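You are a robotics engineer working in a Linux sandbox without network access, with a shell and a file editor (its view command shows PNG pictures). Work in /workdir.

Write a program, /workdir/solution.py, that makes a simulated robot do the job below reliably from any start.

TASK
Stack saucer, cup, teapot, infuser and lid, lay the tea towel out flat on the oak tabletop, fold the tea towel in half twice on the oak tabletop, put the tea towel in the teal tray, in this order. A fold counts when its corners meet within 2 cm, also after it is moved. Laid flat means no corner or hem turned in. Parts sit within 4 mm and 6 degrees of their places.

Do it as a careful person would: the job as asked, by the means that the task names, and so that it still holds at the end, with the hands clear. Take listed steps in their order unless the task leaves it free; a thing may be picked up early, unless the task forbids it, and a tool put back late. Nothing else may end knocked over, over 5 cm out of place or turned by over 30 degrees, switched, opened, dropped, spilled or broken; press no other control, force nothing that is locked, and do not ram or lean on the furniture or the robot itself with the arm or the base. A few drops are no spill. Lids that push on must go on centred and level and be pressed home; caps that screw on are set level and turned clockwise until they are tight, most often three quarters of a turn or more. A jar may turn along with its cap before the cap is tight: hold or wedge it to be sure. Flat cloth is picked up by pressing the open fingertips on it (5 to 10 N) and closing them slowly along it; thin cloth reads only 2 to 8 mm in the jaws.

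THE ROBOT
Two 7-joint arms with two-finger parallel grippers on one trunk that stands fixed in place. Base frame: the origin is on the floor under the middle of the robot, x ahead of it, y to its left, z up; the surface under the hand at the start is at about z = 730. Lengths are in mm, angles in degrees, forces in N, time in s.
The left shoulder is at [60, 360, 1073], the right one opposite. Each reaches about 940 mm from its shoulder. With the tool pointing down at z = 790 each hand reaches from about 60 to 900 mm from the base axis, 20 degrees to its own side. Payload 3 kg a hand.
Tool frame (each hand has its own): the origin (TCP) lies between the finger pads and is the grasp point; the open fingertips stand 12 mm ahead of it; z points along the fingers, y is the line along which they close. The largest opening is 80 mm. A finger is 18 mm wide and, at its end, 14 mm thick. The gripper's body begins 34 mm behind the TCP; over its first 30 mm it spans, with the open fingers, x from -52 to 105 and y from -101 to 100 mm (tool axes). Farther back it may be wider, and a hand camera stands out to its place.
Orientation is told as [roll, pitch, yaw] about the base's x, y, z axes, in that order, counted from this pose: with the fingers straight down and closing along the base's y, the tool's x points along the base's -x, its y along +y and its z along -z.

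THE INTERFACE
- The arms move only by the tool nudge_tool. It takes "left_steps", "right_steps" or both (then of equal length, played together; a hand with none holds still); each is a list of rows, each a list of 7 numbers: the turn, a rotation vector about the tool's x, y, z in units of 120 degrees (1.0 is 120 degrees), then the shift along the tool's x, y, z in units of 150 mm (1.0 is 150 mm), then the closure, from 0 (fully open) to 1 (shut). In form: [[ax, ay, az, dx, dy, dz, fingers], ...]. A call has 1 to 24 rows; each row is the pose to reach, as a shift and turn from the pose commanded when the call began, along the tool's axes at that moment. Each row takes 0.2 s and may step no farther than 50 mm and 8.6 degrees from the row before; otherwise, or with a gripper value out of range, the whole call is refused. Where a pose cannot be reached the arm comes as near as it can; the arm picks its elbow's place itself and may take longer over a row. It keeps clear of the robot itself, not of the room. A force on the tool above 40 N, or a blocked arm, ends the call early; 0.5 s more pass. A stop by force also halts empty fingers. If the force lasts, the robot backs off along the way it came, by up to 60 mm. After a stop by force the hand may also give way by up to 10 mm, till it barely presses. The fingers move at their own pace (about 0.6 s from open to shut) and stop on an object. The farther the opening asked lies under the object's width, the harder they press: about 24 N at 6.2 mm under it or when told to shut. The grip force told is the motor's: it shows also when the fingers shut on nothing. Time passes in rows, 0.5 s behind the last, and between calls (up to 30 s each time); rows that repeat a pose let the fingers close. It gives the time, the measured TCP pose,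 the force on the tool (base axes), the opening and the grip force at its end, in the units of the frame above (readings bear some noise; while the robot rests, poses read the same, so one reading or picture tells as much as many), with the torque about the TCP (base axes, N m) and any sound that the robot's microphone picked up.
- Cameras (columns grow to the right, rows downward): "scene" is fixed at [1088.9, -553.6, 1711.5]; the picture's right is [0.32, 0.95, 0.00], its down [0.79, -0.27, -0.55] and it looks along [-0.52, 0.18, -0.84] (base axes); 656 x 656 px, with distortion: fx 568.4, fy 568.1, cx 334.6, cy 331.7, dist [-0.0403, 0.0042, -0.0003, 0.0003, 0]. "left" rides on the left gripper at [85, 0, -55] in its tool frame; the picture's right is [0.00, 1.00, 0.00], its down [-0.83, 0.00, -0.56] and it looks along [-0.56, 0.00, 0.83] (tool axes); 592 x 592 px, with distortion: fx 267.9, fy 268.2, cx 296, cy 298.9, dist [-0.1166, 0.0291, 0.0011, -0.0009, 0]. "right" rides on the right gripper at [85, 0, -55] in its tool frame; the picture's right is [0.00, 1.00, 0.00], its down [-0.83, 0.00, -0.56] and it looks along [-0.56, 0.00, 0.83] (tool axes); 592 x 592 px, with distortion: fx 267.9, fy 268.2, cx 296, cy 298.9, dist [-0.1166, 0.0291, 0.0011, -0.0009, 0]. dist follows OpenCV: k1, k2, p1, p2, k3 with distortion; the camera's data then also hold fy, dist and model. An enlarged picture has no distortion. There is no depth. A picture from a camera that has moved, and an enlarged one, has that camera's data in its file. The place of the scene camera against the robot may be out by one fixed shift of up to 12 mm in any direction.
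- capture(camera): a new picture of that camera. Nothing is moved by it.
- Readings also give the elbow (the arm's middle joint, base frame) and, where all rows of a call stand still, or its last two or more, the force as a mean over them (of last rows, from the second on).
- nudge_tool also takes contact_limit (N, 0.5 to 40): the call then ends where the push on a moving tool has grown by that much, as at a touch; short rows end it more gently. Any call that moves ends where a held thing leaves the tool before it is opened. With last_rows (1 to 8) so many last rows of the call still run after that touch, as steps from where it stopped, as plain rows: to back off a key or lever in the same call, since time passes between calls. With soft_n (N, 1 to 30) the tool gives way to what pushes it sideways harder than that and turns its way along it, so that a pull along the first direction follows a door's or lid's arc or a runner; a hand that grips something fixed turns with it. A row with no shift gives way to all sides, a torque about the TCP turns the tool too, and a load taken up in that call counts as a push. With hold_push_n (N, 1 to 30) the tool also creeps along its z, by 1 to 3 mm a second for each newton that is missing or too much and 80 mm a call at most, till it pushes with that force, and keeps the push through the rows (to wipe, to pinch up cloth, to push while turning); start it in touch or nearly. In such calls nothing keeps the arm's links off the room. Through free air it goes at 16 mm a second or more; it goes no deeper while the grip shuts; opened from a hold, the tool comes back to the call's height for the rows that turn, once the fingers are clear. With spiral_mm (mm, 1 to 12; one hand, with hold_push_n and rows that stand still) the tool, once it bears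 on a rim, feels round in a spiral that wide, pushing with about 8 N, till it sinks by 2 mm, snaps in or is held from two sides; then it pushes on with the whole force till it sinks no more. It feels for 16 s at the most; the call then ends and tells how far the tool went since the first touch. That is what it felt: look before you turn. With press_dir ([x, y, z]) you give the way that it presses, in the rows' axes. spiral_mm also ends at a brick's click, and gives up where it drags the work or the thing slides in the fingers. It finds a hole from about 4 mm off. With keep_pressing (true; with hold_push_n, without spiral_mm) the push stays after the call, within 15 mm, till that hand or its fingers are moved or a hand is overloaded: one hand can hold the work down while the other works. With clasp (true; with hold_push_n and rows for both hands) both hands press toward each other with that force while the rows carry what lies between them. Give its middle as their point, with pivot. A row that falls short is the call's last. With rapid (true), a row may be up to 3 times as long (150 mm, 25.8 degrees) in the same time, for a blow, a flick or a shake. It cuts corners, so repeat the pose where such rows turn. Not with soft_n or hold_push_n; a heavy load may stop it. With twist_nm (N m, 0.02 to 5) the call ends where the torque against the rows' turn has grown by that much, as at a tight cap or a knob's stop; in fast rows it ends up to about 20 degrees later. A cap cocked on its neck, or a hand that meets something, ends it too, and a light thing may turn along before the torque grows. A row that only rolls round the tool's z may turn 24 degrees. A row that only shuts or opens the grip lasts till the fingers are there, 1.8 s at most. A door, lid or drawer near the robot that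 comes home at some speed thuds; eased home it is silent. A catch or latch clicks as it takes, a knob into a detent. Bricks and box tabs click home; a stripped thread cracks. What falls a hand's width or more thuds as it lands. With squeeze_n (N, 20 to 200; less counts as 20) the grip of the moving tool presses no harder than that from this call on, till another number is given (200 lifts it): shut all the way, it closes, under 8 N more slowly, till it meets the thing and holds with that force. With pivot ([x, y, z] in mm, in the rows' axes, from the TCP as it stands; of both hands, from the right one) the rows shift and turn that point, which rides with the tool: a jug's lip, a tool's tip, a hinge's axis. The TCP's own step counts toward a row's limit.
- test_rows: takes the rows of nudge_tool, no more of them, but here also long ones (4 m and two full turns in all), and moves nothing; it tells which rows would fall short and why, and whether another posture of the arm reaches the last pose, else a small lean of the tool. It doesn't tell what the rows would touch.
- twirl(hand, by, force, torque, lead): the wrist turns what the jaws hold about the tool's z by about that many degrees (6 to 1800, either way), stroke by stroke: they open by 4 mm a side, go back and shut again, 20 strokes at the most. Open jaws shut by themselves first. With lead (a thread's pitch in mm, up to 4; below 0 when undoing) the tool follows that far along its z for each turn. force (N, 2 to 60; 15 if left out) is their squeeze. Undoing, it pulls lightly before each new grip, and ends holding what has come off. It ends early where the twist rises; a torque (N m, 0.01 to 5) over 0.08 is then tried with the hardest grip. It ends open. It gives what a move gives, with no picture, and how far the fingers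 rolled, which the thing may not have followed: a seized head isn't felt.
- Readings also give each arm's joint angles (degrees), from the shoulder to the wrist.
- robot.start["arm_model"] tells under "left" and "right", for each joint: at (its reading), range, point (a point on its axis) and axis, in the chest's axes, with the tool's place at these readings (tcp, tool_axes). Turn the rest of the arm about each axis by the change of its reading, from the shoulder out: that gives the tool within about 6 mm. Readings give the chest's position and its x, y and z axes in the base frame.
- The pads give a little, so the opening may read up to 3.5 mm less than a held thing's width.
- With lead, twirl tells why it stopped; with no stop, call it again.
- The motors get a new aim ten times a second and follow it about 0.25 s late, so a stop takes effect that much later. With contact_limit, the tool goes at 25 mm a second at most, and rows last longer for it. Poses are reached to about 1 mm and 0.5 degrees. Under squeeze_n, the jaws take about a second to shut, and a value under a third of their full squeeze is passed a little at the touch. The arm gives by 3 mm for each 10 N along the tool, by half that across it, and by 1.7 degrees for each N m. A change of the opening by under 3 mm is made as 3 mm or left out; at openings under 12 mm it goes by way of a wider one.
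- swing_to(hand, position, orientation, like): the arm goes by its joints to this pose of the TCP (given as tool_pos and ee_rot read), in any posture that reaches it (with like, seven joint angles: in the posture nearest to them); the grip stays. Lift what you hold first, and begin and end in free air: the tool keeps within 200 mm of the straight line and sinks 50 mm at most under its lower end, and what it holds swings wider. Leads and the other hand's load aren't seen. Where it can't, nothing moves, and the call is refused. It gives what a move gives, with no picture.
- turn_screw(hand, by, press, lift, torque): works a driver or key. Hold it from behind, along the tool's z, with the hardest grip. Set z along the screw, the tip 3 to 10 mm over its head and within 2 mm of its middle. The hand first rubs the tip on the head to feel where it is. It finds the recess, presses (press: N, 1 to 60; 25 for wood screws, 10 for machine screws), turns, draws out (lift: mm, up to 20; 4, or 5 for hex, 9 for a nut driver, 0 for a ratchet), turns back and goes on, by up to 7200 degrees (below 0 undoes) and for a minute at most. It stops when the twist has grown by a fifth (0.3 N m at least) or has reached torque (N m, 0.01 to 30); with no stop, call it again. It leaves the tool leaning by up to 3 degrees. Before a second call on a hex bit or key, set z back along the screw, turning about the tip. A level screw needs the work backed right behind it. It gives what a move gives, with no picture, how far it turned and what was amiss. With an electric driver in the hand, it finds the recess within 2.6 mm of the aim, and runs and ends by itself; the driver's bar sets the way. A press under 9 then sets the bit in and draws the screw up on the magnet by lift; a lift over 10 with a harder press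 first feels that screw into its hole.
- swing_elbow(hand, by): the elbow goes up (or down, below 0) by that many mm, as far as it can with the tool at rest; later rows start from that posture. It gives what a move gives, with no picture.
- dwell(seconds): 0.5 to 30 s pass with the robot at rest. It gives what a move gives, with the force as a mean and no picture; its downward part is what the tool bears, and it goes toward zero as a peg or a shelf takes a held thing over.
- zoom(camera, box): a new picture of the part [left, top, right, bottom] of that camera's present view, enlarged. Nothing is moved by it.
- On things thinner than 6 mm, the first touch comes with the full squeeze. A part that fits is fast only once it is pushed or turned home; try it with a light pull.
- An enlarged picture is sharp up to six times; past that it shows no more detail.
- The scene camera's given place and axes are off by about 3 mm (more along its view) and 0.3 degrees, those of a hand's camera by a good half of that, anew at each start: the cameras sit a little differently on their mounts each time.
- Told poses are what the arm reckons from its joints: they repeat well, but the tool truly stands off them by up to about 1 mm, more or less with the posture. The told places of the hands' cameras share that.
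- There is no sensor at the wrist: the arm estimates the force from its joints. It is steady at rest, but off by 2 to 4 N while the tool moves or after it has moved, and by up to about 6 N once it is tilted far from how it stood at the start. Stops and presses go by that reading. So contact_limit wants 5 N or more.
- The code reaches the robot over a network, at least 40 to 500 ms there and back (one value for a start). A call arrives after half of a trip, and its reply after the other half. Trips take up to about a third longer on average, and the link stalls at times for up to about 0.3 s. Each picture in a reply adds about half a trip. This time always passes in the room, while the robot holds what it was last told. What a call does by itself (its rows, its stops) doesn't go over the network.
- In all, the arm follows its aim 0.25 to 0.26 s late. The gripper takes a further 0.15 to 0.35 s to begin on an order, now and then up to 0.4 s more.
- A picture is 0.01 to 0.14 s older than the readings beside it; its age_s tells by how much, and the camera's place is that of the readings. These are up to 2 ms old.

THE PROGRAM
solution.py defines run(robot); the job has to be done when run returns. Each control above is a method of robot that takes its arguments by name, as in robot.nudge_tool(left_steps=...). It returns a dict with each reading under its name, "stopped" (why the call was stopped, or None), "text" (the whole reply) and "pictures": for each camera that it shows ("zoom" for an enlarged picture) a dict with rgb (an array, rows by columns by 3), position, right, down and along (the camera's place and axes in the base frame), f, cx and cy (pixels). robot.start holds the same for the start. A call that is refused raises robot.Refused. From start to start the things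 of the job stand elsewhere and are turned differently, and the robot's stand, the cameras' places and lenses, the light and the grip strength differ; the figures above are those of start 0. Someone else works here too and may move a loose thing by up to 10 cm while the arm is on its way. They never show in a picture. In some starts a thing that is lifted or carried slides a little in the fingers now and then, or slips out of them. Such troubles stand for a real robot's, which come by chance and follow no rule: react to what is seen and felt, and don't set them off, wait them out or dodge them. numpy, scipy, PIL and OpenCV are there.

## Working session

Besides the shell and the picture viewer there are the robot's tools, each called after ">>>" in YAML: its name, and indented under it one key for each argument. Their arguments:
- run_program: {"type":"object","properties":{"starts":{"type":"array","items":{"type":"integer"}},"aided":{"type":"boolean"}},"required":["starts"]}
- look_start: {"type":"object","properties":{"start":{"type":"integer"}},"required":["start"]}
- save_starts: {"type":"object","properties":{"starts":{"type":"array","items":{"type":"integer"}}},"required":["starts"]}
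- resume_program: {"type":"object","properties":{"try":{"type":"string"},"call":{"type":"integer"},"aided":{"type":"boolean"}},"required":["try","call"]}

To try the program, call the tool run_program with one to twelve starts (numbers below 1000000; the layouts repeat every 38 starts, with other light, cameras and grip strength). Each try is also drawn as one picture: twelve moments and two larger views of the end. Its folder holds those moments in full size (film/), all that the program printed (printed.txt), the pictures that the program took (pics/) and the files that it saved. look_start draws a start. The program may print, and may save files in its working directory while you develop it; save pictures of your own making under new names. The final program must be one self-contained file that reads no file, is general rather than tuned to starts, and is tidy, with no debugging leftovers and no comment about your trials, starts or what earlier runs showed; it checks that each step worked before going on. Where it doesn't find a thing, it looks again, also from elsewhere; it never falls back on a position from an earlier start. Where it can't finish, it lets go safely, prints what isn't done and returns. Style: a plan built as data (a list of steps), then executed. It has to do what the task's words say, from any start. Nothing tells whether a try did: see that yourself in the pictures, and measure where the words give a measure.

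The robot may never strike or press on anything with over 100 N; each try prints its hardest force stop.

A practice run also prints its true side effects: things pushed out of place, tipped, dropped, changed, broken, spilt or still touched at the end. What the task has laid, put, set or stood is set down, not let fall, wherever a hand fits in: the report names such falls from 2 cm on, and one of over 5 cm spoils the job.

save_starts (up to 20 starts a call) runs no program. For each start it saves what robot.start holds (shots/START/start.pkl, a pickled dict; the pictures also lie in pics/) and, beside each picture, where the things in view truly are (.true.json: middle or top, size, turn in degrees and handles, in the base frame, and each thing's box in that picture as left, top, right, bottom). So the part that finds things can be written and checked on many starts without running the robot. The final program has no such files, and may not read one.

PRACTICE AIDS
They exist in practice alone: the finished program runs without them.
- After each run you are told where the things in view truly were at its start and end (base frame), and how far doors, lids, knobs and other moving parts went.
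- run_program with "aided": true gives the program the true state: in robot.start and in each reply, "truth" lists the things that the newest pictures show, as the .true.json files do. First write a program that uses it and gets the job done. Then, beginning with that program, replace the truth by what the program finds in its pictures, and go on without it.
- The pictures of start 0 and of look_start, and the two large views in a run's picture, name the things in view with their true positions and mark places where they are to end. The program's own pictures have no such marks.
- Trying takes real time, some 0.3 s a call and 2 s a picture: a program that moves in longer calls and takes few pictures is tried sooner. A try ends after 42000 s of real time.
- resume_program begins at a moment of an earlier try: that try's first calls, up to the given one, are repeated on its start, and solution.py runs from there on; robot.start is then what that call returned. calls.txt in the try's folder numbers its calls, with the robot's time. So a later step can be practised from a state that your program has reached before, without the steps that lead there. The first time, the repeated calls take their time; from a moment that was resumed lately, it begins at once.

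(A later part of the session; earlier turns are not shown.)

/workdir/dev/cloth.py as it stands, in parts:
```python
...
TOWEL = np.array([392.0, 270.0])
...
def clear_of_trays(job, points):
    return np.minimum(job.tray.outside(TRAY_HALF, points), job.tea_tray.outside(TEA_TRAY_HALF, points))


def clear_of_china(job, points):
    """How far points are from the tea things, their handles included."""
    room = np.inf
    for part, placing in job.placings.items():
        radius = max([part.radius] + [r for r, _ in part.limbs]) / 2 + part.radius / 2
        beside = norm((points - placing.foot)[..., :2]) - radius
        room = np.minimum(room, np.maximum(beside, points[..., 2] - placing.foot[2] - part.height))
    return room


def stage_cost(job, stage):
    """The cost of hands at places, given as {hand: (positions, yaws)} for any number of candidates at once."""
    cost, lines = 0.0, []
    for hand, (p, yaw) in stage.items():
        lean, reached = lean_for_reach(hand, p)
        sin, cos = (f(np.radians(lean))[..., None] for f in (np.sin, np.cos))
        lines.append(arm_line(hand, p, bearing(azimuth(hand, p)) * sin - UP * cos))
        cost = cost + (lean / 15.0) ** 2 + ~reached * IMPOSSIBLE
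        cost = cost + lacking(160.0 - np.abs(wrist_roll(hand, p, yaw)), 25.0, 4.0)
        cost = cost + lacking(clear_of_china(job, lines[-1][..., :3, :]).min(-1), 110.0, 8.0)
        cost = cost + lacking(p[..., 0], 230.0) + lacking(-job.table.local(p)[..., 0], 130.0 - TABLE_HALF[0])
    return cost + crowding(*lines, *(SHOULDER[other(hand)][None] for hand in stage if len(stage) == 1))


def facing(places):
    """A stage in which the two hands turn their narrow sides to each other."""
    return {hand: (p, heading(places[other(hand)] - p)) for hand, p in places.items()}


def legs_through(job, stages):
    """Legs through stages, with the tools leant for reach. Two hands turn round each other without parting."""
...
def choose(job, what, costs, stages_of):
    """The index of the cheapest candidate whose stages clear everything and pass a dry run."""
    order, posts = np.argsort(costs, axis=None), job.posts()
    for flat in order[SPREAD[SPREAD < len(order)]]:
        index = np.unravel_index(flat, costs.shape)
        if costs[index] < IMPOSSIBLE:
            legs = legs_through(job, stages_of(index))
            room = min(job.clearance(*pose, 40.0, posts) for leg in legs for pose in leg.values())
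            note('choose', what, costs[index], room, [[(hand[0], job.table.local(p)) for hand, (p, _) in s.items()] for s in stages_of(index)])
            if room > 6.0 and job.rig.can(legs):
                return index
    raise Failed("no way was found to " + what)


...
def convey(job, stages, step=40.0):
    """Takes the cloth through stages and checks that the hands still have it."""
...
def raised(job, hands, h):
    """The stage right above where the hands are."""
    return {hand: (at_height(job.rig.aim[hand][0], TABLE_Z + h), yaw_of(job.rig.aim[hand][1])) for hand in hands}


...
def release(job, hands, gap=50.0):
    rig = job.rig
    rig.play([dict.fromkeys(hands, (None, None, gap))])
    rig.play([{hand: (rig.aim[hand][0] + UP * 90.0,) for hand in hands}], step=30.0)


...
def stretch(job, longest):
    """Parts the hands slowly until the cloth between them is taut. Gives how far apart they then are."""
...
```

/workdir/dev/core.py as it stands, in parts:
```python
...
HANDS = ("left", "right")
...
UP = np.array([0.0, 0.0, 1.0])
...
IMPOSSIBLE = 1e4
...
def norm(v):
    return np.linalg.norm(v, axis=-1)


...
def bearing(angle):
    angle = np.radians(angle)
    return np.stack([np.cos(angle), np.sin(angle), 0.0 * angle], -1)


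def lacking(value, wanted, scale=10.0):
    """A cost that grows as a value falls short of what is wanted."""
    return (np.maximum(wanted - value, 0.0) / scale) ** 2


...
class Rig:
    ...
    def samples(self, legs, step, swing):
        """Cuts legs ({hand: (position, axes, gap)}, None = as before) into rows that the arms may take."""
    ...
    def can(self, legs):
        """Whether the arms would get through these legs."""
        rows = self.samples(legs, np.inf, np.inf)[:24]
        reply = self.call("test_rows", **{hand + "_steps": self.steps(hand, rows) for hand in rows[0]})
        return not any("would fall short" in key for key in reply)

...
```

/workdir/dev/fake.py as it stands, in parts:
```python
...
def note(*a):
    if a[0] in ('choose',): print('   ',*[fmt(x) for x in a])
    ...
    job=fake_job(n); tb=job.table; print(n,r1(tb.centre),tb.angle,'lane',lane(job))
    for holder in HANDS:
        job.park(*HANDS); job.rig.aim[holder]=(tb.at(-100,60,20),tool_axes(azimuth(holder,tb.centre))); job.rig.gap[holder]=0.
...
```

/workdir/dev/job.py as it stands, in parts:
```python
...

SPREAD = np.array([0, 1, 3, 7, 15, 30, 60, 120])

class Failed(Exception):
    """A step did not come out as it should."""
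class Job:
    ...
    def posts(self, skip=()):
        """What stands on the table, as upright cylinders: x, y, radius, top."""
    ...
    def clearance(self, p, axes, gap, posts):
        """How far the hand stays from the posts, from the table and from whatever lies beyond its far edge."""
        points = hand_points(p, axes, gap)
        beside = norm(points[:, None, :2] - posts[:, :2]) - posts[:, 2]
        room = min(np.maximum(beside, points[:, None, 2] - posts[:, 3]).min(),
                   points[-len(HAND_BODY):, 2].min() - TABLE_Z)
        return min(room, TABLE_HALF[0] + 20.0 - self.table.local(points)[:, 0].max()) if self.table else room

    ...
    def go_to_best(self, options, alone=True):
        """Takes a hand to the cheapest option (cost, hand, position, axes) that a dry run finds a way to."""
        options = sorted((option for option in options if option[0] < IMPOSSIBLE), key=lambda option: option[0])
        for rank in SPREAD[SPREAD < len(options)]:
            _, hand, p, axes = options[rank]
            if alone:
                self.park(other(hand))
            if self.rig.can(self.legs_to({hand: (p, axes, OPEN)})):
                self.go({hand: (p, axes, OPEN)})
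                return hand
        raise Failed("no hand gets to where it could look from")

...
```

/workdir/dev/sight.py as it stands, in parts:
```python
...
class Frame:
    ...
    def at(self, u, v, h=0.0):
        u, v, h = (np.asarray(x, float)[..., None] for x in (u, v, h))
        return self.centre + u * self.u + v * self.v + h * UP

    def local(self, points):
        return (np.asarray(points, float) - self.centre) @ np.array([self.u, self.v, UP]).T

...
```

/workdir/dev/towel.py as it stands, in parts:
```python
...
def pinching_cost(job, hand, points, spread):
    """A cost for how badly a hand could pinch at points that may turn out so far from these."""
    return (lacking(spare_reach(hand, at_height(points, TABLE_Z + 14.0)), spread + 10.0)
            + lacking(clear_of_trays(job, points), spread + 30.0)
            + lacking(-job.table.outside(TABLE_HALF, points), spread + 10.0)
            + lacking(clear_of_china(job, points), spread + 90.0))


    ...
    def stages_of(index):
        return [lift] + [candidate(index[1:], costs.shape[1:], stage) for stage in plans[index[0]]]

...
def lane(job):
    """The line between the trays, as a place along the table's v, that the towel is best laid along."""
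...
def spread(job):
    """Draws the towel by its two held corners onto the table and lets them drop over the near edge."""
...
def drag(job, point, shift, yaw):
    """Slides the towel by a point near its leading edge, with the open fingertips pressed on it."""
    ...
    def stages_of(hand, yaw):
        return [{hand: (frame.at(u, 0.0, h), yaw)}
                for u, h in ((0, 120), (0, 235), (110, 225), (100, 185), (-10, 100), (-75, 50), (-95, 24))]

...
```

```bash
cd /workdir && cat dev/towel.py
```

```text
# ---------------------------------------------------------------- laying the towel out

DIAGONAL = 456.0


def candidate(index, shape, stage):
    """One candidate's stage out of a stage of many."""
    return {hand: (np.broadcast_to(p, (*shape, 3))[index], np.broadcast_to(yaw, shape)[index])
            for hand, (p, yaw) in stage.items()}


def pinching_cost(job, hand, points, spread):
    """A cost for how badly a hand could pinch at points that may turn out so far from these."""
    return (lacking(spare_reach(hand, at_height(points, TABLE_Z + 14.0)), spread + 10.0)
            + lacking(clear_of_trays(job, points), spread + 30.0)
            + lacking(-job.table.outside(TABLE_HALF, points), spread + 10.0)
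            + lacking(clear_of_china(job, points), spread + 90.0))


def trail(job, holder):
    """Lets the towel hang from one hand and lays its lowest corner out for the other. Gives where that should be."""
    free = other(holder)
    tip = job.table.grid(240.0, 160.0, 40.0)[:, :, None, None]
    angle, low = np.arange(0.0, 360.0, 15.0)[:, None], np.array([70.0, 160.0, 250.0])[:, None]
    way = bearing(angle)
    start, end = tip - way * 90.0 + UP * (DIAGONAL + 25.0), tip + way * (DIAGONAL - 0.75 * low) + UP * low
    stages = [{holder: (p, angle + 180.0)} for p in (start, end)]
    costs = pinching_cost(job, free, tip, 60.0) + pinching_cost(job, free, tip + way * 100.0, 20.0) / 2
    costs = costs + stage_cost(job, stages[0]) + stage_cost(job, {**stages[1], free: (tip + UP * 14.0, angle)})
    costs = costs + stage_cost(job, {**stages[1], free: (tip + UP * 200.0, angle)}) / 2
    for distance in np.arange(-90.0, 400.0, 60.0):
        under = tip + way * distance
        costs = costs + lacking(clear_of_china(job, under), 90.0) + lacking(clear_of_trays(job, under), 50.0, 40.0)
    lift = raised(job, [holder], DIAGONAL + 25.0)
    index = choose(job, "lay out a corner", costs, lambda i: [lift] + [candidate(i, costs.shape, s) for s in stages])
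    convey(job, [lift, candidate(index, costs.shape, stages[0])])
    convey(job, [candidate(index, costs.shape, stages[1])], step=30.0)
    return np.broadcast_to(tip, (*costs.shape, 3))[index]


def pinch_near(job, hand, place, fitness):
    """Looks at a place and pinches the tip there that a function rates best, while the other hand holds on."""
    for _ in range(3):
        outline = Outline([job.look(place, 300.0, [hand])], job.table)
        tips = sorted(((fitness(tip), tip) for tip in outline.tips()), key=lambda pair: pair[0])
        note('tips', outline, [(cost, job.table.local(tip.point), tip.angle) for cost, tip in tips[:3]], 'towel')
        if not tips or tips[0][0] > 1000.0:
            place = min(outline.rim, key=lambda point: fitness(Tip(point, 90.0, [])))
        elif pinch_tip(job, [hand], tips[:1], beside=True):
            return True
    return False


def plan_crown(job, span):
    """Plans laying the stretched diagonal down so that the two other corners trail to one side."""
    grid = job.table.grid(320.0, 200.0, 40.0)[:-4, :, None, None]
    angle, side = np.arange(0.0, 360.0, 15.0)[:, None], np.array([1.0, -1.0])
    along, aside = bearing(angle), bearing(angle + 90.0 * side)
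    end, near, far = grid + along * (DIAGONAL - 15.0), grid + along * 135.0 + aside * 190.0, grid + along * 305.0 + aside * 190.0
    costs, plans = [], []
    for keeper in HANDS:
        free, up = other(keeper), aside * 220.0 + UP * 255.0
        slack = along * (DIAGONAL - span) / 2
        stages = [facing({keeper: grid + up + slack, free: grid + along * DIAGONAL + up - slack}),
                  facing({keeper: grid + up, free: end + up}),
                  {keeper: (grid + UP * 45.0, heading(near - grid)), free: (end + UP * 45.0, angle + 180.0)}]
        cost = pinching_cost(job, free, near, 40.0) + stage_cost(job, stages[1]) + stage_cost(job, stages[2])
        cost = cost + stage_cost(job, facing({keeper: grid + UP * 45.0, free: near + UP * 14.0}))
        cost = cost + lacking(-job.table.outside(TABLE_HALF, end), 20.0) + lacking(clear_of_trays(job, end), 20.0, 20.0)
        cost = cost + lacking(-job.table.outside(TABLE_HALF, grid), 0.0, 20.0) + lacking(clear_of_trays(job, far), 0.0, 30.0)
        for point in (*np.linspace(grid, end, 5), near, far, near + aside * 40.0, far + aside * 40.0):
            cost = cost + lacking(clear_of_china(job, point), 50.0, 5.0)
        costs.append(cost)
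        plans.append(stages)
    costs = np.array(costs)
    lift = {**raised(job, HANDS, 0.0)}
    lift = {hand: (at_height(p, max(job.rig.aim[hand][0][2], TABLE_Z + 140.0)), yaw) for hand, (p, yaw) in lift.items()}

    def stages_of(index):
        return [lift] + [candidate(index[1:], costs.shape[1:], stage) for stage in plans[index[0]]]

    index = choose(job, "lay the towel down by its diagonal", costs, stages_of)
    return HANDS[index[0]], stages_of(index), np.broadcast_to(near, (*costs.shape, 3))[index]


def take_diagonal(job, outline):
    """Hands the towel from lowest corner to lowest corner until its diagonal is held. Gives the plan to go on with."""
    tips = [(tip.angle / 5.0 - norm(tip.point - outline.middle) / 5.0, tip) for tip in outline.tips()]
    holder = pinch_tip(job, HANDS, tips + [(100.0, Tip(outline.middle, 0.0, [(outline.middle, 0.0), (outline.middle, 90.0)]))])
    if holder is None:
        raise Failed("the towel was not gripped")
    for _ in range(6):
        free, place = other(holder), trail(job, holder)
        held = job.rig.aim[holder][0]
        away = unit(at_height(place - held, 0.0))
        if not pinch_near(job, free, place, lambda tip: (place - tip.point) @ away + IMPOSSIBLE * ((tip.point - held) @ away < 120.0)):
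            job.park(free)
            continue
        span = min(norm(job.rig.aim[free][0] - held), DIAGONAL - 20.0) - 15.0
        keeper, stages, corner = plan_crown(job, span)
        convey(job, stages[:2])
        if stretch(job, DIAGONAL + 24.0) > DIAGONAL - 24.0 and all(has_cloth(job, hand) for hand in HANDS):
            return keeper, stages[2:], corner
        if not has_cloth(job, free):
            holder, free = free, holder
        release(job, [holder])
        job.park(holder)
        holder = free
    raise Failed("the towel's corners were not found")


def take_short_edge(job, outline):
    """From any heap, gets the two corners of a short edge into the hands."""
    keeper, stages, corner = take_diagonal(job, outline)
    convey(job, stages, step=30.0)
    release(job, [other(keeper)])
    held = job.rig.aim[keeper][0]

    def fitness(tip):
        return norm(tip.point - corner) + IMPOSSIBLE * (not 150.0 < norm(tip.point - held) < 300.0)

    if not pinch_near(job, other(keeper), corner, fitness):
        raise Failed("the towel's second corner was not gripped")


def lane(job):
    """The line between the trays, as a place along the table's v, that the towel is best laid along."""
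    lines = job.table.at(np.linspace(-270.0, 120.0, 14), np.arange(-120.0, 120.0, 2.0)[:, None])
    costs = lacking(clear_of_trays(job, lines).min(1), TOWEL[1] / 2 + 45.0, 20.0)
    costs += lacking(clear_of_trays(job, lines).min(1), TOWEL[1] / 2 + 10.0, 1.0)
    reach = [lacking(spare_reach(hand, lines[:, end] + UP * 14.0), 5.0, 6.0) for hand in HANDS for end in (1, -2)]
    return job.table.local(lines[np.argmin(costs + np.minimum(reach[0] + reach[3], reach[1] + reach[2])), 0])[1]


def spread(job):
    """Draws the towel by its two held corners onto the table and lets them drop over the near edge."""
    middle = lane(job)
    span = min(norm(job.rig.aim["left"][0] - job.rig.aim["right"][0]), 215.0)
    ends = np.array([-345.0, -325.0, -305.0, -290.0])

    def stage(u, h, width):
        return facing({hand: job.table.at(u, middle + side * width / 2, h) for hand, side in zip(HANDS, (1, -1))})

    def lay(end, width):
        return [stage(end + du, h, width) for du, h in ((390, 400), (380, 350), (280, 255), (140, 125), (50, 60), (0, 25))]

    lift = raised(job, HANDS, 200.0)
    costs = stage_cost(job, stage(ends, 25.0, 235.0)) + np.arange(len(ends)) * 6.0
    end = ends[choose(job, "spread the towel", costs, lambda i: [lift] + lay(ends[i], 235.0))]
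    convey(job, [lift, lay(end, span)[0]])
    width = stretch(job, 290.0)
    if not 190.0 < width < 285.0:
        raise Failed("the hands did not have a short edge of the towel")
    convey(job, lay(end, width - 6.0), step=30.0)
    release(job, HANDS, 60.0)
    job.towel = job.table.at(end + 190.0, middle)


def drag(job, point, shift, yaw):
    """Slides the towel by a point near its leading edge, with the open fingertips pressed on it."""
    options = []
    for hand in HANDS:
        cost, p, axes = press_pose(job, hand, point + shift, yaw, OPEN)
        start = at_height(point, p[2])
        options.append((cost + job.pose_cost(hand, start, axes, OPEN, job.posts()), hand, start, axes))
    cost, hand, p, axes = min(options, key=lambda option: option[0])
    job.park(other(hand))
    press(job, {hand: (p, axes)}, OPEN, 4.0, False)
    job.rig.move(hand, (job.rig.aim[hand][0] + shift,), (), step=12.0, hold_push_n=4.0, press_dir=[float(x) for x in -axes[2]])
    release(job, [hand], OPEN)
    job.towel = job.towel + shift


def draw_onto_table(job, outline):
    """Draws the towel by its far edge until all of it lies on the table."""
    frame, size = outline.box(job.table.angle)
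    far = frame.at(size[0] / 2 - 18.0, 0.0)
    goal = job.table.at(TOWEL[0] - TABLE_HALF[0], lane(job))
    drag(job, far, at_height(goal - far, 0.0), frame.angle)


def is_flat(job, outline):
    frame, size = outline.box(job.table.angle)
    corners, deepest = outline.dents(frame, size)
    note('flat', job.table.local(frame.centre), frame.angle - job.table.angle, size, corners, deepest, 'towel')
    return np.all(size > TOWEL - 9.0) and corners.max() < 10.0 and deepest < 10.0


def take_near_corners(job, outline):
    """Pinches the two near corners of a towel that lies nearly flat."""
    frame, size = outline.box(job.table.angle)
    poses = {}
    for hand, side in zip(HANDS, (1, -1)):
        local = frame.local(outline.rim)
        u = np.percentile(local[local[:, 1] * side > size[1] / 2 - 45.0, 0], 3) + 32.0
        point = frame.at(u, outline.edges_across(frame, u + 8.0, 12.0)[(side + 1) // 2] - side * 12.0)
        poses[hand] = press_pose(job, hand, point, frame.angle - 90.0 * side, 40.0)[1:]
    if not pinch(job, poses, 40.0):
        raise Failed("the towel's near corners were not gripped")


def lay_out(job):
    """Lays the towel out flat between the trays."""
    outline = see_towel(job)
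    frame, size = outline.box(job.table.angle)
    if outline.area > 0.75 * TOWEL.prod() and size[0] > size[1] and abs(frame.angle - job.table.angle) < 20.0:
        take_near_corners(job, outline)
    else:
        take_short_edge(job, outline)
    spread(job)
    outline = see_towel(job)
    if outline.area < 0.55 * TOWEL.prod():
        raise Failed("the towel did not spread")
    draw_onto_table(job, outline)
    job.outline = see_towel(job, closely=True)
    if not is_flat(job, job.outline):
        raise Failed("the towel does not lie flat")


# ---------------------------------------------------------------- folding

def fold_lengthwise(job):
    """Lifts the towel by both ends of its middle line and lays it down sideways."""
    outline = job.outline
    frame, size = outline.box(job.table.angle)
    ends = [frame.at(u, outline.edges_across(frame, u * 0.92).mean()) for u in (22.0 - size[0] / 2, size[0] / 2 - 22.0)]
    angle = heading(ends[1] - ends[0])
    options = []
    for hands in (HANDS, HANDS[::-1]):
        poses = [press_pose(job, hand, end, angle + turned, 60.0) for hand, end, turned in zip(hands, ends, (0.0, 180.0))]
        cost = crowding(*(arm_line(hand, p, axes[:, 2]) for hand, (_, p, axes) in zip(hands, poses)))
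        options.append((cost + poses[0][0] + poses[1][0], {hand: pose[1:] for hand, pose in zip(hands, poses)}))
    cost, poses = min(options, key=lambda option: option[0])
    if cost >= IMPOSSIBLE:
        raise Failed("the hands do not reach the towel's ends")
    if not pinch(job, poses, 60.0):
        raise Failed("the towel's ends were not gripped")
    creases, sides = np.arange(20.0, 121.0, 10.0)[:, None], np.array([1.0, -1.0])

    def lay(crease, side):
        return [{hand: (at_height(p, TABLE_Z + h) + frame.v * np.asarray((crease - back) * side)[..., None], yaw_of(axes))
                 for hand, (p, axes) in poses.items()} for back, h in ((140, 170), (130, 135), (50, 65), (0, 22))]

    costs = sum(stage_cost(job, stage) for stage in lay(creases, sides)) + ((creases - 70.0) / 20.0) ** 2
    lift = raised(job, HANDS, 170.0)
    i, j = choose(job, "lay the fold down", costs, lambda i: [lift] + lay(creases[i[0], 0], sides[i[1]]))
    convey(job, [lift], step=30.0)
    convey(job, lay(creases[i, 0], sides[j]), step=25.0)
    release(job, HANDS)
    job.towel = frame.at(0.0, (creases[i, 0] - 60.0) * sides[j])
    job.outline = see_towel(job, closely=True)
    frame, size = job.outline.box(job.table.angle)
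    note('fold1', sides[j], job.table.local(frame.centre), frame.angle - job.table.angle, size, [np.diff(job.outline.edges_across(frame, u)) for u in (-160, 160)], 'towel')


def take_with_one_hand(job, point, yaw, gap, stages_of):
    """Pinches the towel at a point with the hand that can best go on through stages. Gives those."""
    options = []
    for hand in HANDS:
        cost, p, axes = press_pose(job, hand, point, yaw, gap)
        stages = stages_of(hand, yaw_of(axes))
        options.append((cost + sum(stage_cost(job, stage) for stage in stages), hand, p, axes, stages))
    cost, hand, p, axes, stages = min(options, key=lambda option: option[0])
    if cost >= IMPOSSIBLE:
        raise Failed("no hand reaches the towel")
    job.park(other(hand))
    if not pinch(job, {hand: (p, axes)}, gap, 8.0):
        raise Failed("the towel was not gripped")
    return hand, stages


def fold_across(job):
    """Lifts the folded strip by its middle and lays it down toward the robot."""
    frame, size = job.outline.box(job.table.angle)
    middle = frame.at(0.0, 0.0)

    def stages_of(hand, yaw):
        return [{hand: (frame.at(u, 0.0, h), yaw)}
                for u, h in ((0, 120), (0, 235), (110, 225), (100, 185), (-10, 100), (-75, 50), (-95, 24))]

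    hand, stages = take_with_one_hand(job, middle, frame.angle + 90.0, OPEN, stages_of)
    convey(job, stages[:2], step=30.0)
    convey(job, stages[2:], step=25.0)
    release(job, [hand])
    job.outline = see_towel(job, closely=True)
    frame, size = job.outline.box(job.table.angle)
    note('fold2', job.table.local(frame.centre), frame.angle - job.table.angle, size, 'towel')


def put_away(job):
    """Takes the packet by its last crease and lays it in the tray."""
    job.tray = find_tray([job.look(job.tray.centre, 330.0)], job.table, tealness, TRAY_HALF, TRAY_RIM) or job.tray
    frame, size = job.outline.box(job.table.angle)
    tray = Frame(job.tray.centre, frame.angle + wrap(job.tray.angle - frame.angle, 180.0))

    def stages_of(hand, yaw):
        turned = yaw + tray.angle - frame.angle
        return ([{hand: (frame.at(u - size[0] / 2, 0.0, h), yaw)} for u, h in ((30, 60), (110, 160), (170, 245))]
                + [{hand: (tray.at(100.0 - 170.0 * s, 0.0, 24.0 + 170.0 * h), turned)}
                   for s, h in ((0.0, 1.3), (0.03, 1.1), (0.1, 0.9), (0.55, 0.45), (0.85, 0.15), (1.0, 0.0))])

    hand, stages = take_with_one_hand(job, frame.at(18.0 - size[0] / 2, 0.0), frame.angle + 90.0, 60.0, stages_of)
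    convey(job, stages[:4], step=30.0)
    convey(job, stages[4:], step=20.0)
    release(job, [hand], 60.0)
    job.towel = tray.centre
    job.outline = see_towel(job)
    note('tray', job.tray.outside(TRAY_HALF, job.outline.rim).max(), 'towel')
```

```bash
cd /workdir && python - <<'E'
import re
s=open('dev/cloth.py').read()
s=s.replace('''        cost = cost + lacking(p[..., 0], 230.0) +''','''        cost = cost + lacking(clear_of_china(job, p - bearing(yaw) * 85.0 + UP * 34.0), 50.0, 5.0)
        cost = cost + lacking(p[..., 0], 230.0) +''')
s=s.replace('''    order, posts = np.argsort(costs, axis=None), job.posts()
    for flat in order[SPREAD[SPREAD < len(order)]]:
        index = np.unravel_index(flat, costs.shape)
        if costs[index] < IMPOSSIBLE:
            legs = legs_through(job, stages_of(index))
            room = min(job.clearance(*pose, 40.0, posts) for leg in legs for pose in leg.values())
            note('choose', what, costs[index], room, [[(hand[0], job.table.local(p)) for hand, (p, _) in s.items()] for s in stages_of(index)])
            if room > 6.0 and job.rig.can(legs):
                return index
    raise Failed("no way was found to " + what)
''','''    order, posts = np.argsort(costs, axis=None), job.posts()
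    for flat in order[RANKS[RANKS < len(order)]]:
        index = np.unravel_index(flat, costs.shape)
        if costs[index] < IMPOSSIBLE:
            legs = legs_through(job, stages_of(index))
            room = min(job.clearance(*pose, 20.0, posts) for row in job.rig.samples(legs, 60.0, 30.0)[1:] for *pose, _ in row.values())
            note('choose', what, costs[index], room, [[(hand[0], job.table.local(p)) for hand, (p, _) in s.items()] for s in stages_of(index)] if room > 9 else '')
            if room > 9.0 and job.rig.can(legs):
                return index
    raise Failed("no way was found to " + what)
''')
open('dev/cloth.py','w').write(s)
s=open('dev/job.py').read()
s=s.replace('SPREAD = np.array([0, 1, 3, 7, 15, 30, 60, 120])','RANKS = np.array([0, 1, 2, 3, 5, 7, 10, 15, 22, 32, 50, 80, 120, 200])').replace('SPREAD[SPREAD <','RANKS[RANKS <')
open('dev/job.py','w').write(s)
s=open('dev/towel.py').read()
a=s.index('def spread(job):'); b=s.index('def drag(')
s=s[:a]+'''def spread(job):
    """Draws the towel by its two held corners onto the table and lets them drop over the near edge."""
    span = min(norm(job.rig.aim["left"][0] - job.rig.aim["right"][0]), 215.0)
    ends, shifts = np.array([-345.0, -325.0, -305.0, -290.0])[:, None], np.array([0.0, -15.0, -30.0, -45.0, -60.0])
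    middles = lane(job) + shifts

    def lay(end, middle, width):
        return [facing({hand: job.table.at(end + du, middle + side * width / 2, h) for hand, side in zip(HANDS, (1, -1))})
                for du, h in ((390, 400), (380, 350), (290, 270), (130, 160), (55, 105), (15, 50), (0, 28))]

    lift = raised(job, HANDS, 200.0)
    costs = sum(stage_cost(job, stage) for stage in lay(ends, middles, 235.0)[-3:]) / 2 + (ends - ends[0]) / 2 - shifts / 2
    costs += lacking(clear_of_trays(job, job.table.at(-100.0, middles)), TOWEL[1] / 2 + 10.0, 2.0)
    i, j = choose(job, "spread the towel", costs, lambda i: [lift] + lay(ends[i[0], 0], middles[i[1]], 235.0))
    convey(job, [lift, lay(ends[i, 0], middles[j], span)[0]])
    width = stretch(job, 290.0)
    if not 190.0 < width < 285.0:
        raise Failed("the hands did not have a short edge of the towel")
    convey(job, lay(ends[i, 0], middles[j], width - 6.0), step=30.0)
    release(job, HANDS, 60.0)
    job.towel = job.table.at(ends[i, 0] + 190.0, middles[j])


'''+s[b:]
open('dev/towel.py','w').write(s)
E
python dev/fake.py 4 0 32 1 3 26 7 2 10 9 12
```

```text
4 [611.0, -400.0, 730.0] 0.0 lane 13.999999999999984
    choose lay out a corner 13 25 (((l [-100,60,481])) ((l [-278,-45,481])) ((l [33,134,250])))
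    tip [-200,0,0] 0.2s
    choose lay the towel down by its diagonal 7 9 
    choose lay the towel down by its diagonal 14 -11 
    choose lay the towel down by its diagonal 21 -0 
    choose lay the towel down by its diagonal 26 11 (((l [33,134,250]) (r [-200,0,140])) ((l [-163,66,255]) (r [-64,-301,255])) ((l [-173,103,255]) (r [-58,-323,255])) ((l [40,160,45]) (r [154,-266,45])))
    keeper left [-109,-20,0] 0.5s
    choose lay out a corner 107 33 (((r [-100,60,481])) ((r [-285,158,481])) ((r [-38,-269,70])))
    tip [-240,80,0] 0.2s
    choose lay the towel down by its diagonal 7 9 
    choose lay the towel down by its diagonal 14 -11 
    choose lay the towel down by its diagonal 21 -0 
    choose lay the towel down by its diagonal 26 11 (((l [-240,80,140]) (r [-38,-269,140])) ((l [-163,66,255]) (r [-64,-301,255])) ((l [-173,103,255]) (r [-58,-323,255])) ((l [40,160,45]) (r [154,-266,45])))
    keeper left [-109,-20,0] 0.4s
    choose spread the towel 34 16 (((l [40,160,200]) (r [-109,-20,200])) ((l [45,132,400]) (r [45,-104,400])) ((l [35,132,350]) (r [35,-104,350])) ((l [-55,132,270]) (r [-55,-104,270])) ((l [-215,132,160]) (r [-215,-104,160])) ((l [-290,131,105]) (r [-290,-104,105])) ((l [-330,131,50]) (r [-330,-104,50])) ((l [-345,131,28]) (r [-345,-104,28])))
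0 [561.0, -400.0, 730.0] 0.0 lane 11.999999999999984
    choose lay out a corner 12 27 (((l [-100,60,481])) ((l [-198,-5,481])) ((l [113,174,250])))
    tip [-120,40,0] 0.2s
    choose lay the towel down by its diagonal 6 16 (((l [113,174,250]) (r [-120,40,140])) ((l [-163,66,255]) (r [-64,-301,255])) ((l [-173,103,255]) (r [-58,-323,255])) ((l [40,160,45]) (r [154,-266,45])))
    keeper left [-109,-20,0] 0.4s
    choose lay out a corner 88 33 (((r [-100,60,481])) ((r [-304,144,481])) ((r [-2,-158,160])))
    tip [-240,80,0] 0.2s
    choose lay the towel down by its diagonal 6 16 (((l [-240,80,140]) (r [-2,-158,160])) ((l [-163,66,255]) (r [-64,-301,255])) ((l [-173,103,255]) (r [-58,-323,255])) ((l [40,160,45]) (r [154,-266,45])))
    keeper left [-109,-20,0] 0.4s
    choose spread the towel 39 17 (((l [40,160,200]) (r [-109,-20,200])) ((l [45,130,400]) (r [45,-106,400])) ((l [35,130,350]) (r [35,-106,350])) ((l [-55,130,270]) (r [-55,-106,270])) ((l [-215,130,160]) (r [-215,-106,160])) ((l [-290,129,105]) (r [-290,-106,105])) ((l [-330,129,50]) (r [-330,-106,50])) ((l [-345,129,28]) (r [-345,-106,28])))
32 [511.0, -350.0, 730.0] 0.0 lane -28.000000000000018
    choose lay out a corner 3 33 (((l [-100,60,481])) ((l [-158,-5,481])) ((l [153,174,250])))
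    tip [-80,40,0] 0.2s
    choose lay the towel down by its diagonal 6 19 (((l [153,174,250]) (r [-80,40,140])) ((l [-163,66,255]) (r [-64,-301,255])) ((l [-173,103,255]) (r [-58,-323,255])) ((l [40,160,45]) (r [154,-266,45])))
    keeper left [-109,-20,0] 0.5s
    choose lay out a corner 25 33 (((r [-100,60,481])) ((r [24,144,481])) ((r [-230,-110,250])))
    tip [-40,80,0] 0.5s
    choose lay the towel down by its diagonal 6 19 (((l [-40,80,140]) (r [-230,-110,250])) ((l [-163,66,255]) (r [-64,-301,255])) ((l [-173,103,255]) (r [-58,-323,255])) ((l [40,160,45]) (r [154,-266,45])))
    keeper left [-109,-20,0] 0.3s
    choose spread the towel 78 9 
    choose spread the towel 80 2 
    choose spread the towel 82 12 (((l [40,160,200]) (r [-109,-20,200])) ((l [100,90,400]) (r [100,-146,400])) ((l [90,90,350]) (r [90,-146,350])) ((l [0,90,270]) (r [0,-146,270])) ((l [-160,89,160]) (r [-160,-146,160])) ((l [-235,89,105]) (r [-235,-146,105])) ((l [-275,89,50]) (r [-275,-146,50])) ((l [-290,89,28]) (r [-290,-146,28])))
1 [711.0, -50.0, 730.0] 0.0 lane -42.000000000000014
    choose lay out a corner 0 45 (((l [-100,60,481])) ((l [-155,-118,481])) ((l [-334,193,250])))
    tip [-200,-40,0] 0.1s
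    choose lay the towel down by its diagonal 8 -2 
    choose lay the towel down by its diagonal 10 0 
    choose lay the towel down by its diagonal 11 30 (((l [-334,193,250]) (r [-200,-40,140])) ((l [-203,-14,255]) (r [-104,-381,255])) ((l [-213,23,255]) (r [-98,-403,255])) ((l [0,80,45]) (r [114,-346,45])))
    keeper left [-149,-100,0] 0.4s
    choose lay out a corner 0 40 (((r [-100,60,481])) ((r [-155,38,481])) ((r [-334,-273,250])))
    tip [-200,-40,0] 0.1s
    choose lay the towel down by its diagonal 8 -2 
    choose lay the towel down by its diagonal 10 0 
    choose lay the towel down by its diagonal 11 30 (((l [-200,-40,140]) (r [-334,-273,250])) ((l [-203,-14,255]) (r [-104,-381,255])) ((l [-213,23,255]) (r [-98,-403,255])) ((l [0,80,45]) (r [114,-346,45])))
    keeper left [-149,-100,0] 0.4s
    choose spread the towel 9 35 (((l [0,80,200]) (r [-149,-100,200])) ((l [45,75,400]) (r [45,-160,400])) ((l [35,75,350]) (r [35,-160,350])) ((l [-55,75,270]) (r [-55,-160,270])) ((l [-215,75,160]) (r [-215,-160,160])) ((l [-290,75,105]) (r [-290,-160,105])) ((l [-330,75,50]) (r [-330,-160,50])) ((l [-345,75,28]) (r [-345,-160,28])))
3 [611.0, -50.0, 730.0] 0.0 lane -28.000000000000018
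    choose lay out a corner 0 40 (((l [-100,60,481])) ((l [-238,-125,481])) ((l [131,88,160])))
    tip [-160,-80,0] 0.2s
    choose lay the towel down by its diagonal 8 7 
    choose lay the towel down by its diagonal 8 -2 
    choose lay the towel down by its diagonal 9 22 (((l [131,88,160]) (r [-160,-80,140])) ((l [-163,26,255]) (r [-64,-341,255])) ((l [-173,63,255]) (r [-58,-363,255])) ((l [40,120,45]) (r [154,-306,45])))
    keeper left [-109,-60,0] 0.3s
    choose lay out a corner 0 36 (((r [-100,60,481])) ((r [38,5,481])) ((r [-273,-174,250])))
    tip [-40,-40,0] 0.1s
    choose lay the towel down by its diagonal 8 7 
    choose lay the towel down by its diagonal 8 -2 
    choose lay the towel down by its diagonal 9 22 (((l [-40,-40,140]) (r [-273,-174,250])) ((l [-163,26,255]) (r [-64,-341,255])) ((l [-173,63,255]) (r [-58,-363,255])) ((l [40,120,45]) (r [154,-306,45])))
    keeper left [-109,-60,0] 0.4s
    choose spread the towel 30 23 (((l [40,120,200]) (r [-109,-60,200])) ((l [65,89,400]) (r [65,-146,400])) ((l [55,89,350]) (r [55,-146,350])) ((l [-35,89,270]) (r [-35,-146,270])) ((l [-195,89,160]) (r [-195,-146,160])) ((l [-270,89,105]) (r [-270,-146,105])) ((l [-310,89,50]) (r [-310,-146,50])) ((l [-325,89,28]) (r [-325,-146,28])))
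26 [511.0, -50.0, 730.0] 0.0 lane -28.000000000000018
    choose lay out a corner 0 34 (((l [-100,60,481])) ((l [-238,-125,481])) ((l [131,88,160])))
    tip [-160,-80,0] 0.1s
    choose lay the towel down by its diagonal 6 22 (((l [131,88,160]) (r [-160,-80,140])) ((l [-163,26,255]) (r [-64,-341,255])) ((l [-173,63,255]) (r [-58,-363,255])) ((l [40,120,45]) (r [154,-306,45])))
    keeper left [-109,-60,0] 0.3s
    choose lay out a corner 0 33 (((r [-100,60,481])) ((r [57,87,481])) ((r [149,-259,250])))
    tip [80,0,0] 0.1s
    choose lay the towel down by its diagonal 6 22 (((l [80,0,140]) (r [149,-259,250])) ((l [-163,26,255]) (r [-64,-341,255])) ((l [-173,63,255]) (r [-58,-363,255])) ((l [40,120,45]) (r [154,-306,45])))
    keeper left [-109,-60,0] 0.3s
    choose spread the towel 109 2 
    choose spread the towel 114 13 (((l [40,120,200]) (r [-109,-60,200])) ((l [100,74,400]) (r [100,-160,400])) ((l [90,74,350]) (r [90,-160,350])) ((l [0,74,270]) (r [0,-160,270])) ((l [-160,74,160]) (r [-160,-160,160])) ((l [-235,74,105]) (r [-235,-161,105])) ((l [-275,74,50]) (r [-275,-161,50])) ((l [-290,74,28]) (r [-290,-161,28])))
7 [661.0, 0.0, 730.0] 0.0 lane -28.000000000000018
    choose lay out a corner 0 47 (((l [-100,60,481])) ((l [-155,-118,481])) ((l [-334,193,250])))
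    tip [-200,-40,0] 0.2s
    choose lay the towel down by its diagonal 7 7 
    choose lay the towel down by its diagonal 8 -2 
    choose lay the towel down by its diagonal 10 0 
    choose lay the towel down by its diagonal 11 44 (((l [-334,193,250]) (r [-200,-40,140])) ((r [-340,22,255]) (l [27,121,255])) ((r [-377,13,255]) (l [49,127,255])) ((r [-320,-200,45]) (l [106,-86,45])))
    keeper right [-239,18,0] 0.4s
    choose lay out a corner 0 35 (((r [-100,60,481])) ((r [-56,24,481])) ((r [-310,-230,250])))
    tip [-120,-40,0] 0.2s
    choose lay the towel down by its diagonal 7 7 
    choose lay the towel down by its diagonal 8 -2 
    choose lay the towel down by its diagonal 10 0 
    choose lay the towel down by its diagonal 11 44 (((l [-120,-40,140]) (r [-310,-230,250])) ((r [-340,22,255]) (l [27,121,255])) ((r [-377,13,255]) (l [49,127,255])) ((r [-320,-200,45]) (l [106,-86,45])))
    keeper right [-239,18,0] 0.6s
    choose spread the towel 9 33 (((l [-239,18,200]) (r [-320,-200,200])) ((l [45,89,400]) (r [45,-146,400])) ((l [35,89,350]) (r [35,-146,350])) ((l [-55,89,270]) (r [-55,-146,270])) ((l [-215,89,160]) (r [-215,-146,160])) ((l [-290,89,105]) (r [-290,-146,105])) ((l [-330,89,50]) (r [-330,-146,50])) ((l [-345,89,28]) (r [-345,-146,28])))
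2 [644.0, 78.0, 730.0] 45.0 lane -27.999999999999996
    choose lay out a corner 0 33 (((l [-100,60,481])) ((l [-247,-63,481])) ((l [99,29,250])))
    tip [-160,-40,0] 0.4s
    choose lay the towel down by its diagonal 8 -2 
    choose lay the towel down by its diagonal 8 -2 
    choose lay the towel down by its diagonal 9 -2 
    choose lay the towel down by its diagonal 9 -2 
    choose lay the towel down by its diagonal 10 0 
    choose lay the towel down by its diagonal 11 5 
    choose lay the towel down by its diagonal 13 14 (((l [99,29,250]) (r [-160,-40,140])) ((l [-222,20,255]) (r [-321,-347,255])) ((l [-213,57,255]) (r [-327,-369,255])) ((l [0,0,45]) (r [-114,-426,45])))
    keeper left [-218,-81,0] 0.9s
    choose lay out a corner 0 36 (((r [-100,60,481])) ((r [-56,24,481])) ((r [-405,-325,70])))
    tip [-120,-40,0] 0.2s
    choose lay the towel down by its diagonal 8 -2 
    choose lay the towel down by its diagonal 8 -2 
    choose lay the towel down by its diagonal 9 -2 
    choose lay the towel down by its diagonal 9 -2 
    choose lay the towel down by its diagonal 10 0 
    choose lay the towel down by its diagonal 11 5 
    choose lay the towel down by its diagonal 13 14 (((l [-120,-40,140]) (r [-405,-325,140])) ((l [-222,20,255]) (r [-321,-347,255])) ((l [-213,57,255]) (r [-327,-369,255])) ((l [0,0,45]) (r [-114,-426,45])))
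    keeper left [-218,-81,0] 0.5s
    choose spread the towel 49 33 (((l [0,0,200]) (r [-218,-81,200])) ((l [45,89,400]) (r [45,-146,400])) ((l [35,90,350]) (r [35,-145,350])) ((l [-55,89,270]) (r [-55,-146,270])) ((l [-215,89,160]) (r [-215,-146,160])) ((l [-290,90,105]) (r [-290,-146,105])) ((l [-330,89,50]) (r [-330,-146,50])) ((l [-345,90,28]) (r [-345,-146,28])))
10 [644.0, 149.0, 730.0] 45.0 lane -27.999999999999996
    choose lay out a corner 0 33 (((l [-100,60,481])) ((l [-198,-85,481])) ((l [113,94,250])))
    tip [-120,-40,0] 0.2s
    choose lay the towel down by its diagonal 8 -2 
    choose lay the towel down by its diagonal 8 36 (((l [113,94,250]) (r [-120,-40,140])) ((r [-300,22,255]) (l [67,121,255])) ((r [-337,13,255]) (l [89,127,255])) ((r [-280,-200,45]) (l [146,-86,45])))
    keeper right [-199,18,0] 0.3s
    choose lay out a corner 0 33 (((r [-100,60,481])) ((r [-82,-35,481])) ((r [-451,-248,160])))
    tip [-160,-80,0] 0.4s
    choose lay the towel down by its diagonal 8 -2 
    choose lay the towel down by its diagonal 8 36 (((l [-160,-80,140]) (r [-451,-248,160])) ((r [-300,22,255]) (l [67,121,255])) ((r [-337,13,255]) (l [89,127,255])) ((r [-280,-200,45]) (l [146,-86,45])))
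    keeper right [-199,18,0] 0.5s
    choose spread the towel 30 33 (((l [-199,18,200]) (r [-280,-200,200])) ((l [45,89,400]) (r [45,-146,400])) ((l [35,90,350]) (r [35,-145,350])) ((l [-55,89,270]) (r [-55,-146,270])) ((l [-215,89,160]) (r [-215,-146,160])) ((l [-290,90,105]) (r [-290,-146,105])) ((l [-330,89,50]) (r [-330,-146,50])) ((l [-345,90,28]) (r [-345,-146,28])))
9 [680.0, 43.0, 730.0] 45.0 lane -27.999999999999996
    choose lay out a corner 0 33 (((l [-100,60,481])) ((l [-207,-23,481])) ((l [139,69,250])))
    tip [-120,0,0] 0.3s
    choose lay the towel down by its diagonal 8 -2 
    choose lay the towel down by its diagonal 8 -3 
    choose lay the towel down by its diagonal 8 -2 
    choose lay the towel down by its diagonal 10 -4 
    choose lay the towel down by its diagonal 12 -2 
    choose lay the towel down by its diagonal 13 -0 
    choose lay the towel down by its diagonal 15 17 (((l [139,69,250]) (r [-120,0,140])) ((r [140,-2,255]) (l [140,378,255])) ((r [140,-40,255]) (l [140,401,255])) ((r [-80,-40,45]) (l [-80,401,45])))
    keeper right [110,95,0] 0.8s
    choose lay out a corner 0 40 (((r [-100,60,481])) ((r [-42,5,481])) ((r [-469,-242,70])))
    tip [-120,-40,0] 0.3s
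    choose lay the towel down by its diagonal 8 -2 
    choose lay the towel down by its diagonal 8 -3 
    choose lay the towel down by its diagonal 8 -2 
    choose lay the towel down by its diagonal 10 -4 
    choose lay the towel down by its diagonal 12 -2 
    choose lay the towel down by its diagonal 13 -0 
    choose lay the towel down by its diagonal 15 17 (((l [-120,-40,140]) (r [-469,-242,140])) ((r [140,-2,255]) (l [140,378,255])) ((r [140,-40,255]) (l [140,401,255])) ((r [-80,-40,45]) (l [-80,401,45])))
    keeper right [110,95,0] 0.5s
    choose spread the towel 62 33 (((l [110,95,200]) (r [-80,-40,200])) ((l [45,89,400]) (r [45,-146,400])) ((l [35,90,350]) (r [35,-145,350])) ((l [-55,89,270]) (r [-55,-146,270])) ((l [-215,89,160]) (r [-215,-146,160])) ((l [-290,90,105]) (r [-290,-146,105])) ((l [-330,89,50]) (r [-330,-146,50])) ((l [-345,90,28]) (r [-345,-146,28])))
12 [680.0, 114.0, 730.0] 45.0 lane -27.999999999999996
    choose lay out a corner 0 34 (((l [-100,60,481])) ((l [-247,-63,481])) ((l [99,29,250])))
    tip [-160,-40,0] 0.2s
    choose lay the towel down by its diagonal 8 -3 
    choose lay the towel down by its diagonal 9 36 (((l [99,29,250]) (r [-160,-40,140])) ((r [-300,22,255]) (l [67,121,255])) ((r [-337,13,255]) (l [89,127,255])) ((r [-280,-200,45]) (l [146,-86,45])))
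    keeper right [-199,18,0] 0.4s
    choose lay out a corner 0 35 (((r [-100,60,481])) ((r [-155,38,481])) ((r [-368,-331,160])))
    tip [-200,-40,0] 0.2s
    choose lay the towel down by its diagonal 8 -3 
    choose lay the towel down by its diagonal 9 36 (((l [-200,-40,140]) (r [-368,-331,160])) ((r [-300,22,255]) (l [67,121,255])) ((r [-337,13,255]) (l [89,127,255])) ((r [-280,-200,45]) (l [146,-86,45])))
    keeper right [-199,18,0] 0.4s
    choose spread the towel 42 33 (((l [-199,18,200]) (r [-280,-200,200])) ((l [45,89,400]) (r [45,-146,400])) ((l [35,90,350]) (r [35,-145,350])) ((l [-55,89,270]) (r [-55,-146,270])) ((l [-215,89,160]) (r [-215,-146,160])) ((l [-290,90,105]) (r [-290,-146,105])) ((l [-330,89,50]) (r [-330,-146,50])) ((l [-345,90,28]) (r [-345,-146,28])))
```

```bash
cd /workdir && python - <<'E'
s=open('dev/cloth.py').read()
s=s.replace('''def clear_of_china(job, points):
    """How far points are from the tea things, their handles included."""
    room = np.inf
    for part, placing in job.placings.items():
        radius = max([part.radius] + [r for r, _ in part.limbs]) / 2 + part.radius / 2
        beside = norm((points - placing.foot)[..., :2]) - radius
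''','''def clear_of_china(job, points, radius=0.0):
    """How far points, or level discs round them, are from the tea things with their handles."""
    room = np.inf
    for part, placing in job.placings.items():
        reach = max([part.radius] + [r for r, _ in part.limbs]) / 2 + part.radius / 2
        beside = norm((points - placing.foot)[..., :2]) - reach - radius
''')
s=s.replace('''        cost = cost + lacking(clear_of_china(job, lines[-1][..., :3, :]).min(-1), 110.0, 8.0)
        cost = cost + lacking(clear_of_china(job, p - bearing(yaw) * 85.0 + UP * 34.0), 50.0, 5.0)
''','''        cost = cost + lacking(clear_of_china(job, lines[-1][..., :3, :] - UP * 40.0, 90.0).min(-1), 35.0, 4.0)
''')
s=s.replace('''            note('choose', what, costs[index], room, [[(hand[0], job.table.local(p)) for hand, (p, _) in s.items()] for s in stages_of(index)] if room > 9 else '')''',
'''            note('choose', what[:22], costs[index], room, [[(hand[0], job.table.local(p).astype(int)) for hand, (p, _) in s.items()] for s in stages_of(index)[1::len(stages_of(index)) - 2]] if room > 9 else '')''')
open('dev/cloth.py','w').write(s)
s=open('dev/towel.py').read()
s=s.replace('''        cost = pinching_cost(job, free, near, 40.0) + stage_cost(job, stages[1]) + stage_cost(job, stages[2])
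''','''        cost = pinching_cost(job, free, near, 40.0) + stage_cost(job, stages[1]) + stage_cost(job, stages[2])
        cost = cost + stage_cost(job, facing({keeper: grid + up / 2, free: end + up / 2}))
''')
s=s.replace('''            cost = cost + lacking(clear_of_china(job, point), 50.0, 5.0)
''','''            cost = cost + lacking(clear_of_china(job, point), 70.0, 5.0) + lacking(clear_of_trays(job, point), 0.0, 40.0)
''')
open('dev/towel.py','w').write(s)
s=open('dev/fake.py').read()
s=s.replace("for holder in HANDS:","for holder in HANDS[:1]:")
open('dev/fake.py','w').write(s)
E
python dev/fake.py 4 0 32 1 3 26 7 2 10 9 12 | grep -v 'out a corner\|tip' | cut -c1-170
```

```text
4 [611.0, -400.0, 730.0] 0.0 lane 13.999999999999984
    choose lay the towel down by  25 7 
    choose lay the towel down by  29 5 
    choose lay the towel down by  55 9 
    choose lay the towel down by  60 11 (((l [-162,66,255]) (r [-64,-300,255])) ((l [40,160,45]) (r [154,-265,45])))
    keeper left [-109,-20,0] 0.7s
    choose spread the towel 47 16 (((l [45,131,400]) (r [45,-103,400])) ((l [-345,131,28]) (r [-345,-103,28])))
0 [561.0, -400.0, 730.0] 0.0 lane 11.999999999999984
    choose lay the towel down by  7 20 (((l [-202,26,255]) (r [-104,-340,255])) ((l [0,120,45]) (r [114,-305,45])))
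    keeper left [-149,-60,0] 0.8s
    choose spread the towel 53 17 (((l [45,129,400]) (r [45,-105,400])) ((l [-345,129,28]) (r [-345,-105,28])))
32 [511.0, -350.0, 730.0] 0.0 lane -28.000000000000018
    choose lay the towel down by  6 5 
    choose lay the towel down by  7 22 (((l [-162,26,255]) (r [-64,-340,255])) ((l [40,120,45]) (r [154,-305,45])))
    keeper left [-109,-60,0] 0.6s
    choose spread the towel 84 9 
    choose spread the towel 85 12 (((l [100,89,400]) (r [100,-145,400])) ((l [-290,89,28]) (r [-290,-145,28])))
1 [711.0, -50.0, 730.0] 0.0 lane -42.000000000000014
    choose lay the towel down by  9 -2 
    choose lay the towel down by  11 21 (((l [-202,26,255]) (r [-104,-340,255])) ((l [0,120,45]) (r [114,-305,45])))
    keeper left [-149,-60,0] 0.4s
    choose spread the towel 9 35 (((l [45,75,400]) (r [45,-159,400])) ((l [-345,75,28]) (r [-345,-159,28])))
3 [611.0, -50.0, 730.0] 0.0 lane -28.000000000000018
    choose lay the towel down by  8 21 (((l [-202,26,255]) (r [-104,-340,255])) ((l [0,120,45]) (r [114,-305,45])))
    keeper left [-149,-60,0] 0.8s
    choose spread the towel 34 33 (((l [45,89,400]) (r [45,-145,400])) ((l [-345,89,28]) (r [-345,-145,28])))
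26 [511.0, -50.0, 730.0] 0.0 lane -28.000000000000018
    choose lay the towel down by  7 22 (((l [-162,26,255]) (r [-64,-340,255])) ((l [40,120,45]) (r [154,-305,45])))
    keeper left [-109,-60,0] 0.6s
    choose spread the towel 110 2 
    choose spread the towel 119 2 
    choose spread the towel 119 13 (((l [100,74,400]) (r [100,-160,400])) ((l [-290,74,28]) (r [-290,-160,28])))
7 [661.0, 0.0, 730.0] 0.0 lane -28.000000000000018
    choose lay the towel down by  9 -2 
    choose lay the towel down by  11 44 (((r [-340,22,255]) (l [26,120,255])) ((r [-320,-200,45]) (l [105,-85,45])))
    keeper right [-239,18,0] 0.5s
    choose spread the towel 13 33 (((l [45,89,400]) (r [45,-145,400])) ((l [-345,89,28]) (r [-345,-145,28])))
2 [644.0, 78.0, 730.0] 45.0 lane -27.999999999999996
    choose lay the towel down by  10 -2 
    choose lay the towel down by  11 -2 
    choose lay the towel down by  11 -2 
    choose lay the towel down by  11 -2 
    choose lay the towel down by  13 36 (((r [-300,22,255]) (l [66,120,255])) ((r [-280,-200,45]) (l [145,-85,45])))
    keeper right [-199,18,0] 0.5s
    choose spread the towel 52 33 (((l [45,89,400]) (r [45,-145,400])) ((l [-345,89,28]) (r [-345,-145,28])))
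10 [644.0, 149.0, 730.0] 45.0 lane -27.999999999999996
    choose lay the towel down by  10 36 (((r [-300,22,255]) (l [66,120,255])) ((r [-280,-200,45]) (l [145,-85,45])))
    keeper right [-199,18,0] 0.4s
    choose spread the towel 33 33 (((l [45,89,400]) (r [45,-145,400])) ((l [-345,89,28]) (r [-345,-145,28])))
9 [680.0, 43.0, 730.0] 45.0 lane -27.999999999999996
    choose lay the towel down by  9 -2 
    choose lay the towel down by  9 -2 
    choose lay the towel down by  11 -3 
    choose lay the towel down by  13 19 (((l [-209,37,255]) (r [-399,-291,255])) ((l [0,-40,45]) (r [-220,-421,45])))
    keeper left [-232,-62,0] 0.6s
    choose spread the towel 66 33 (((l [45,89,400]) (r [45,-145,400])) ((l [-345,89,28]) (r [-345,-145,28])))
12 [680.0, 114.0, 730.0] 45.0 lane -27.999999999999996
    choose lay the towel down by  11 36 (((r [-300,22,255]) (l [66,120,255])) ((r [-280,-200,45]) (l [145,-85,45])))
    keeper right [-199,18,0] 0.5s
    choose spread the towel 45 33 (((l [45,89,400]) (r [45,-145,400])) ((l [-345,89,28]) (r [-345,-145,28])))
```

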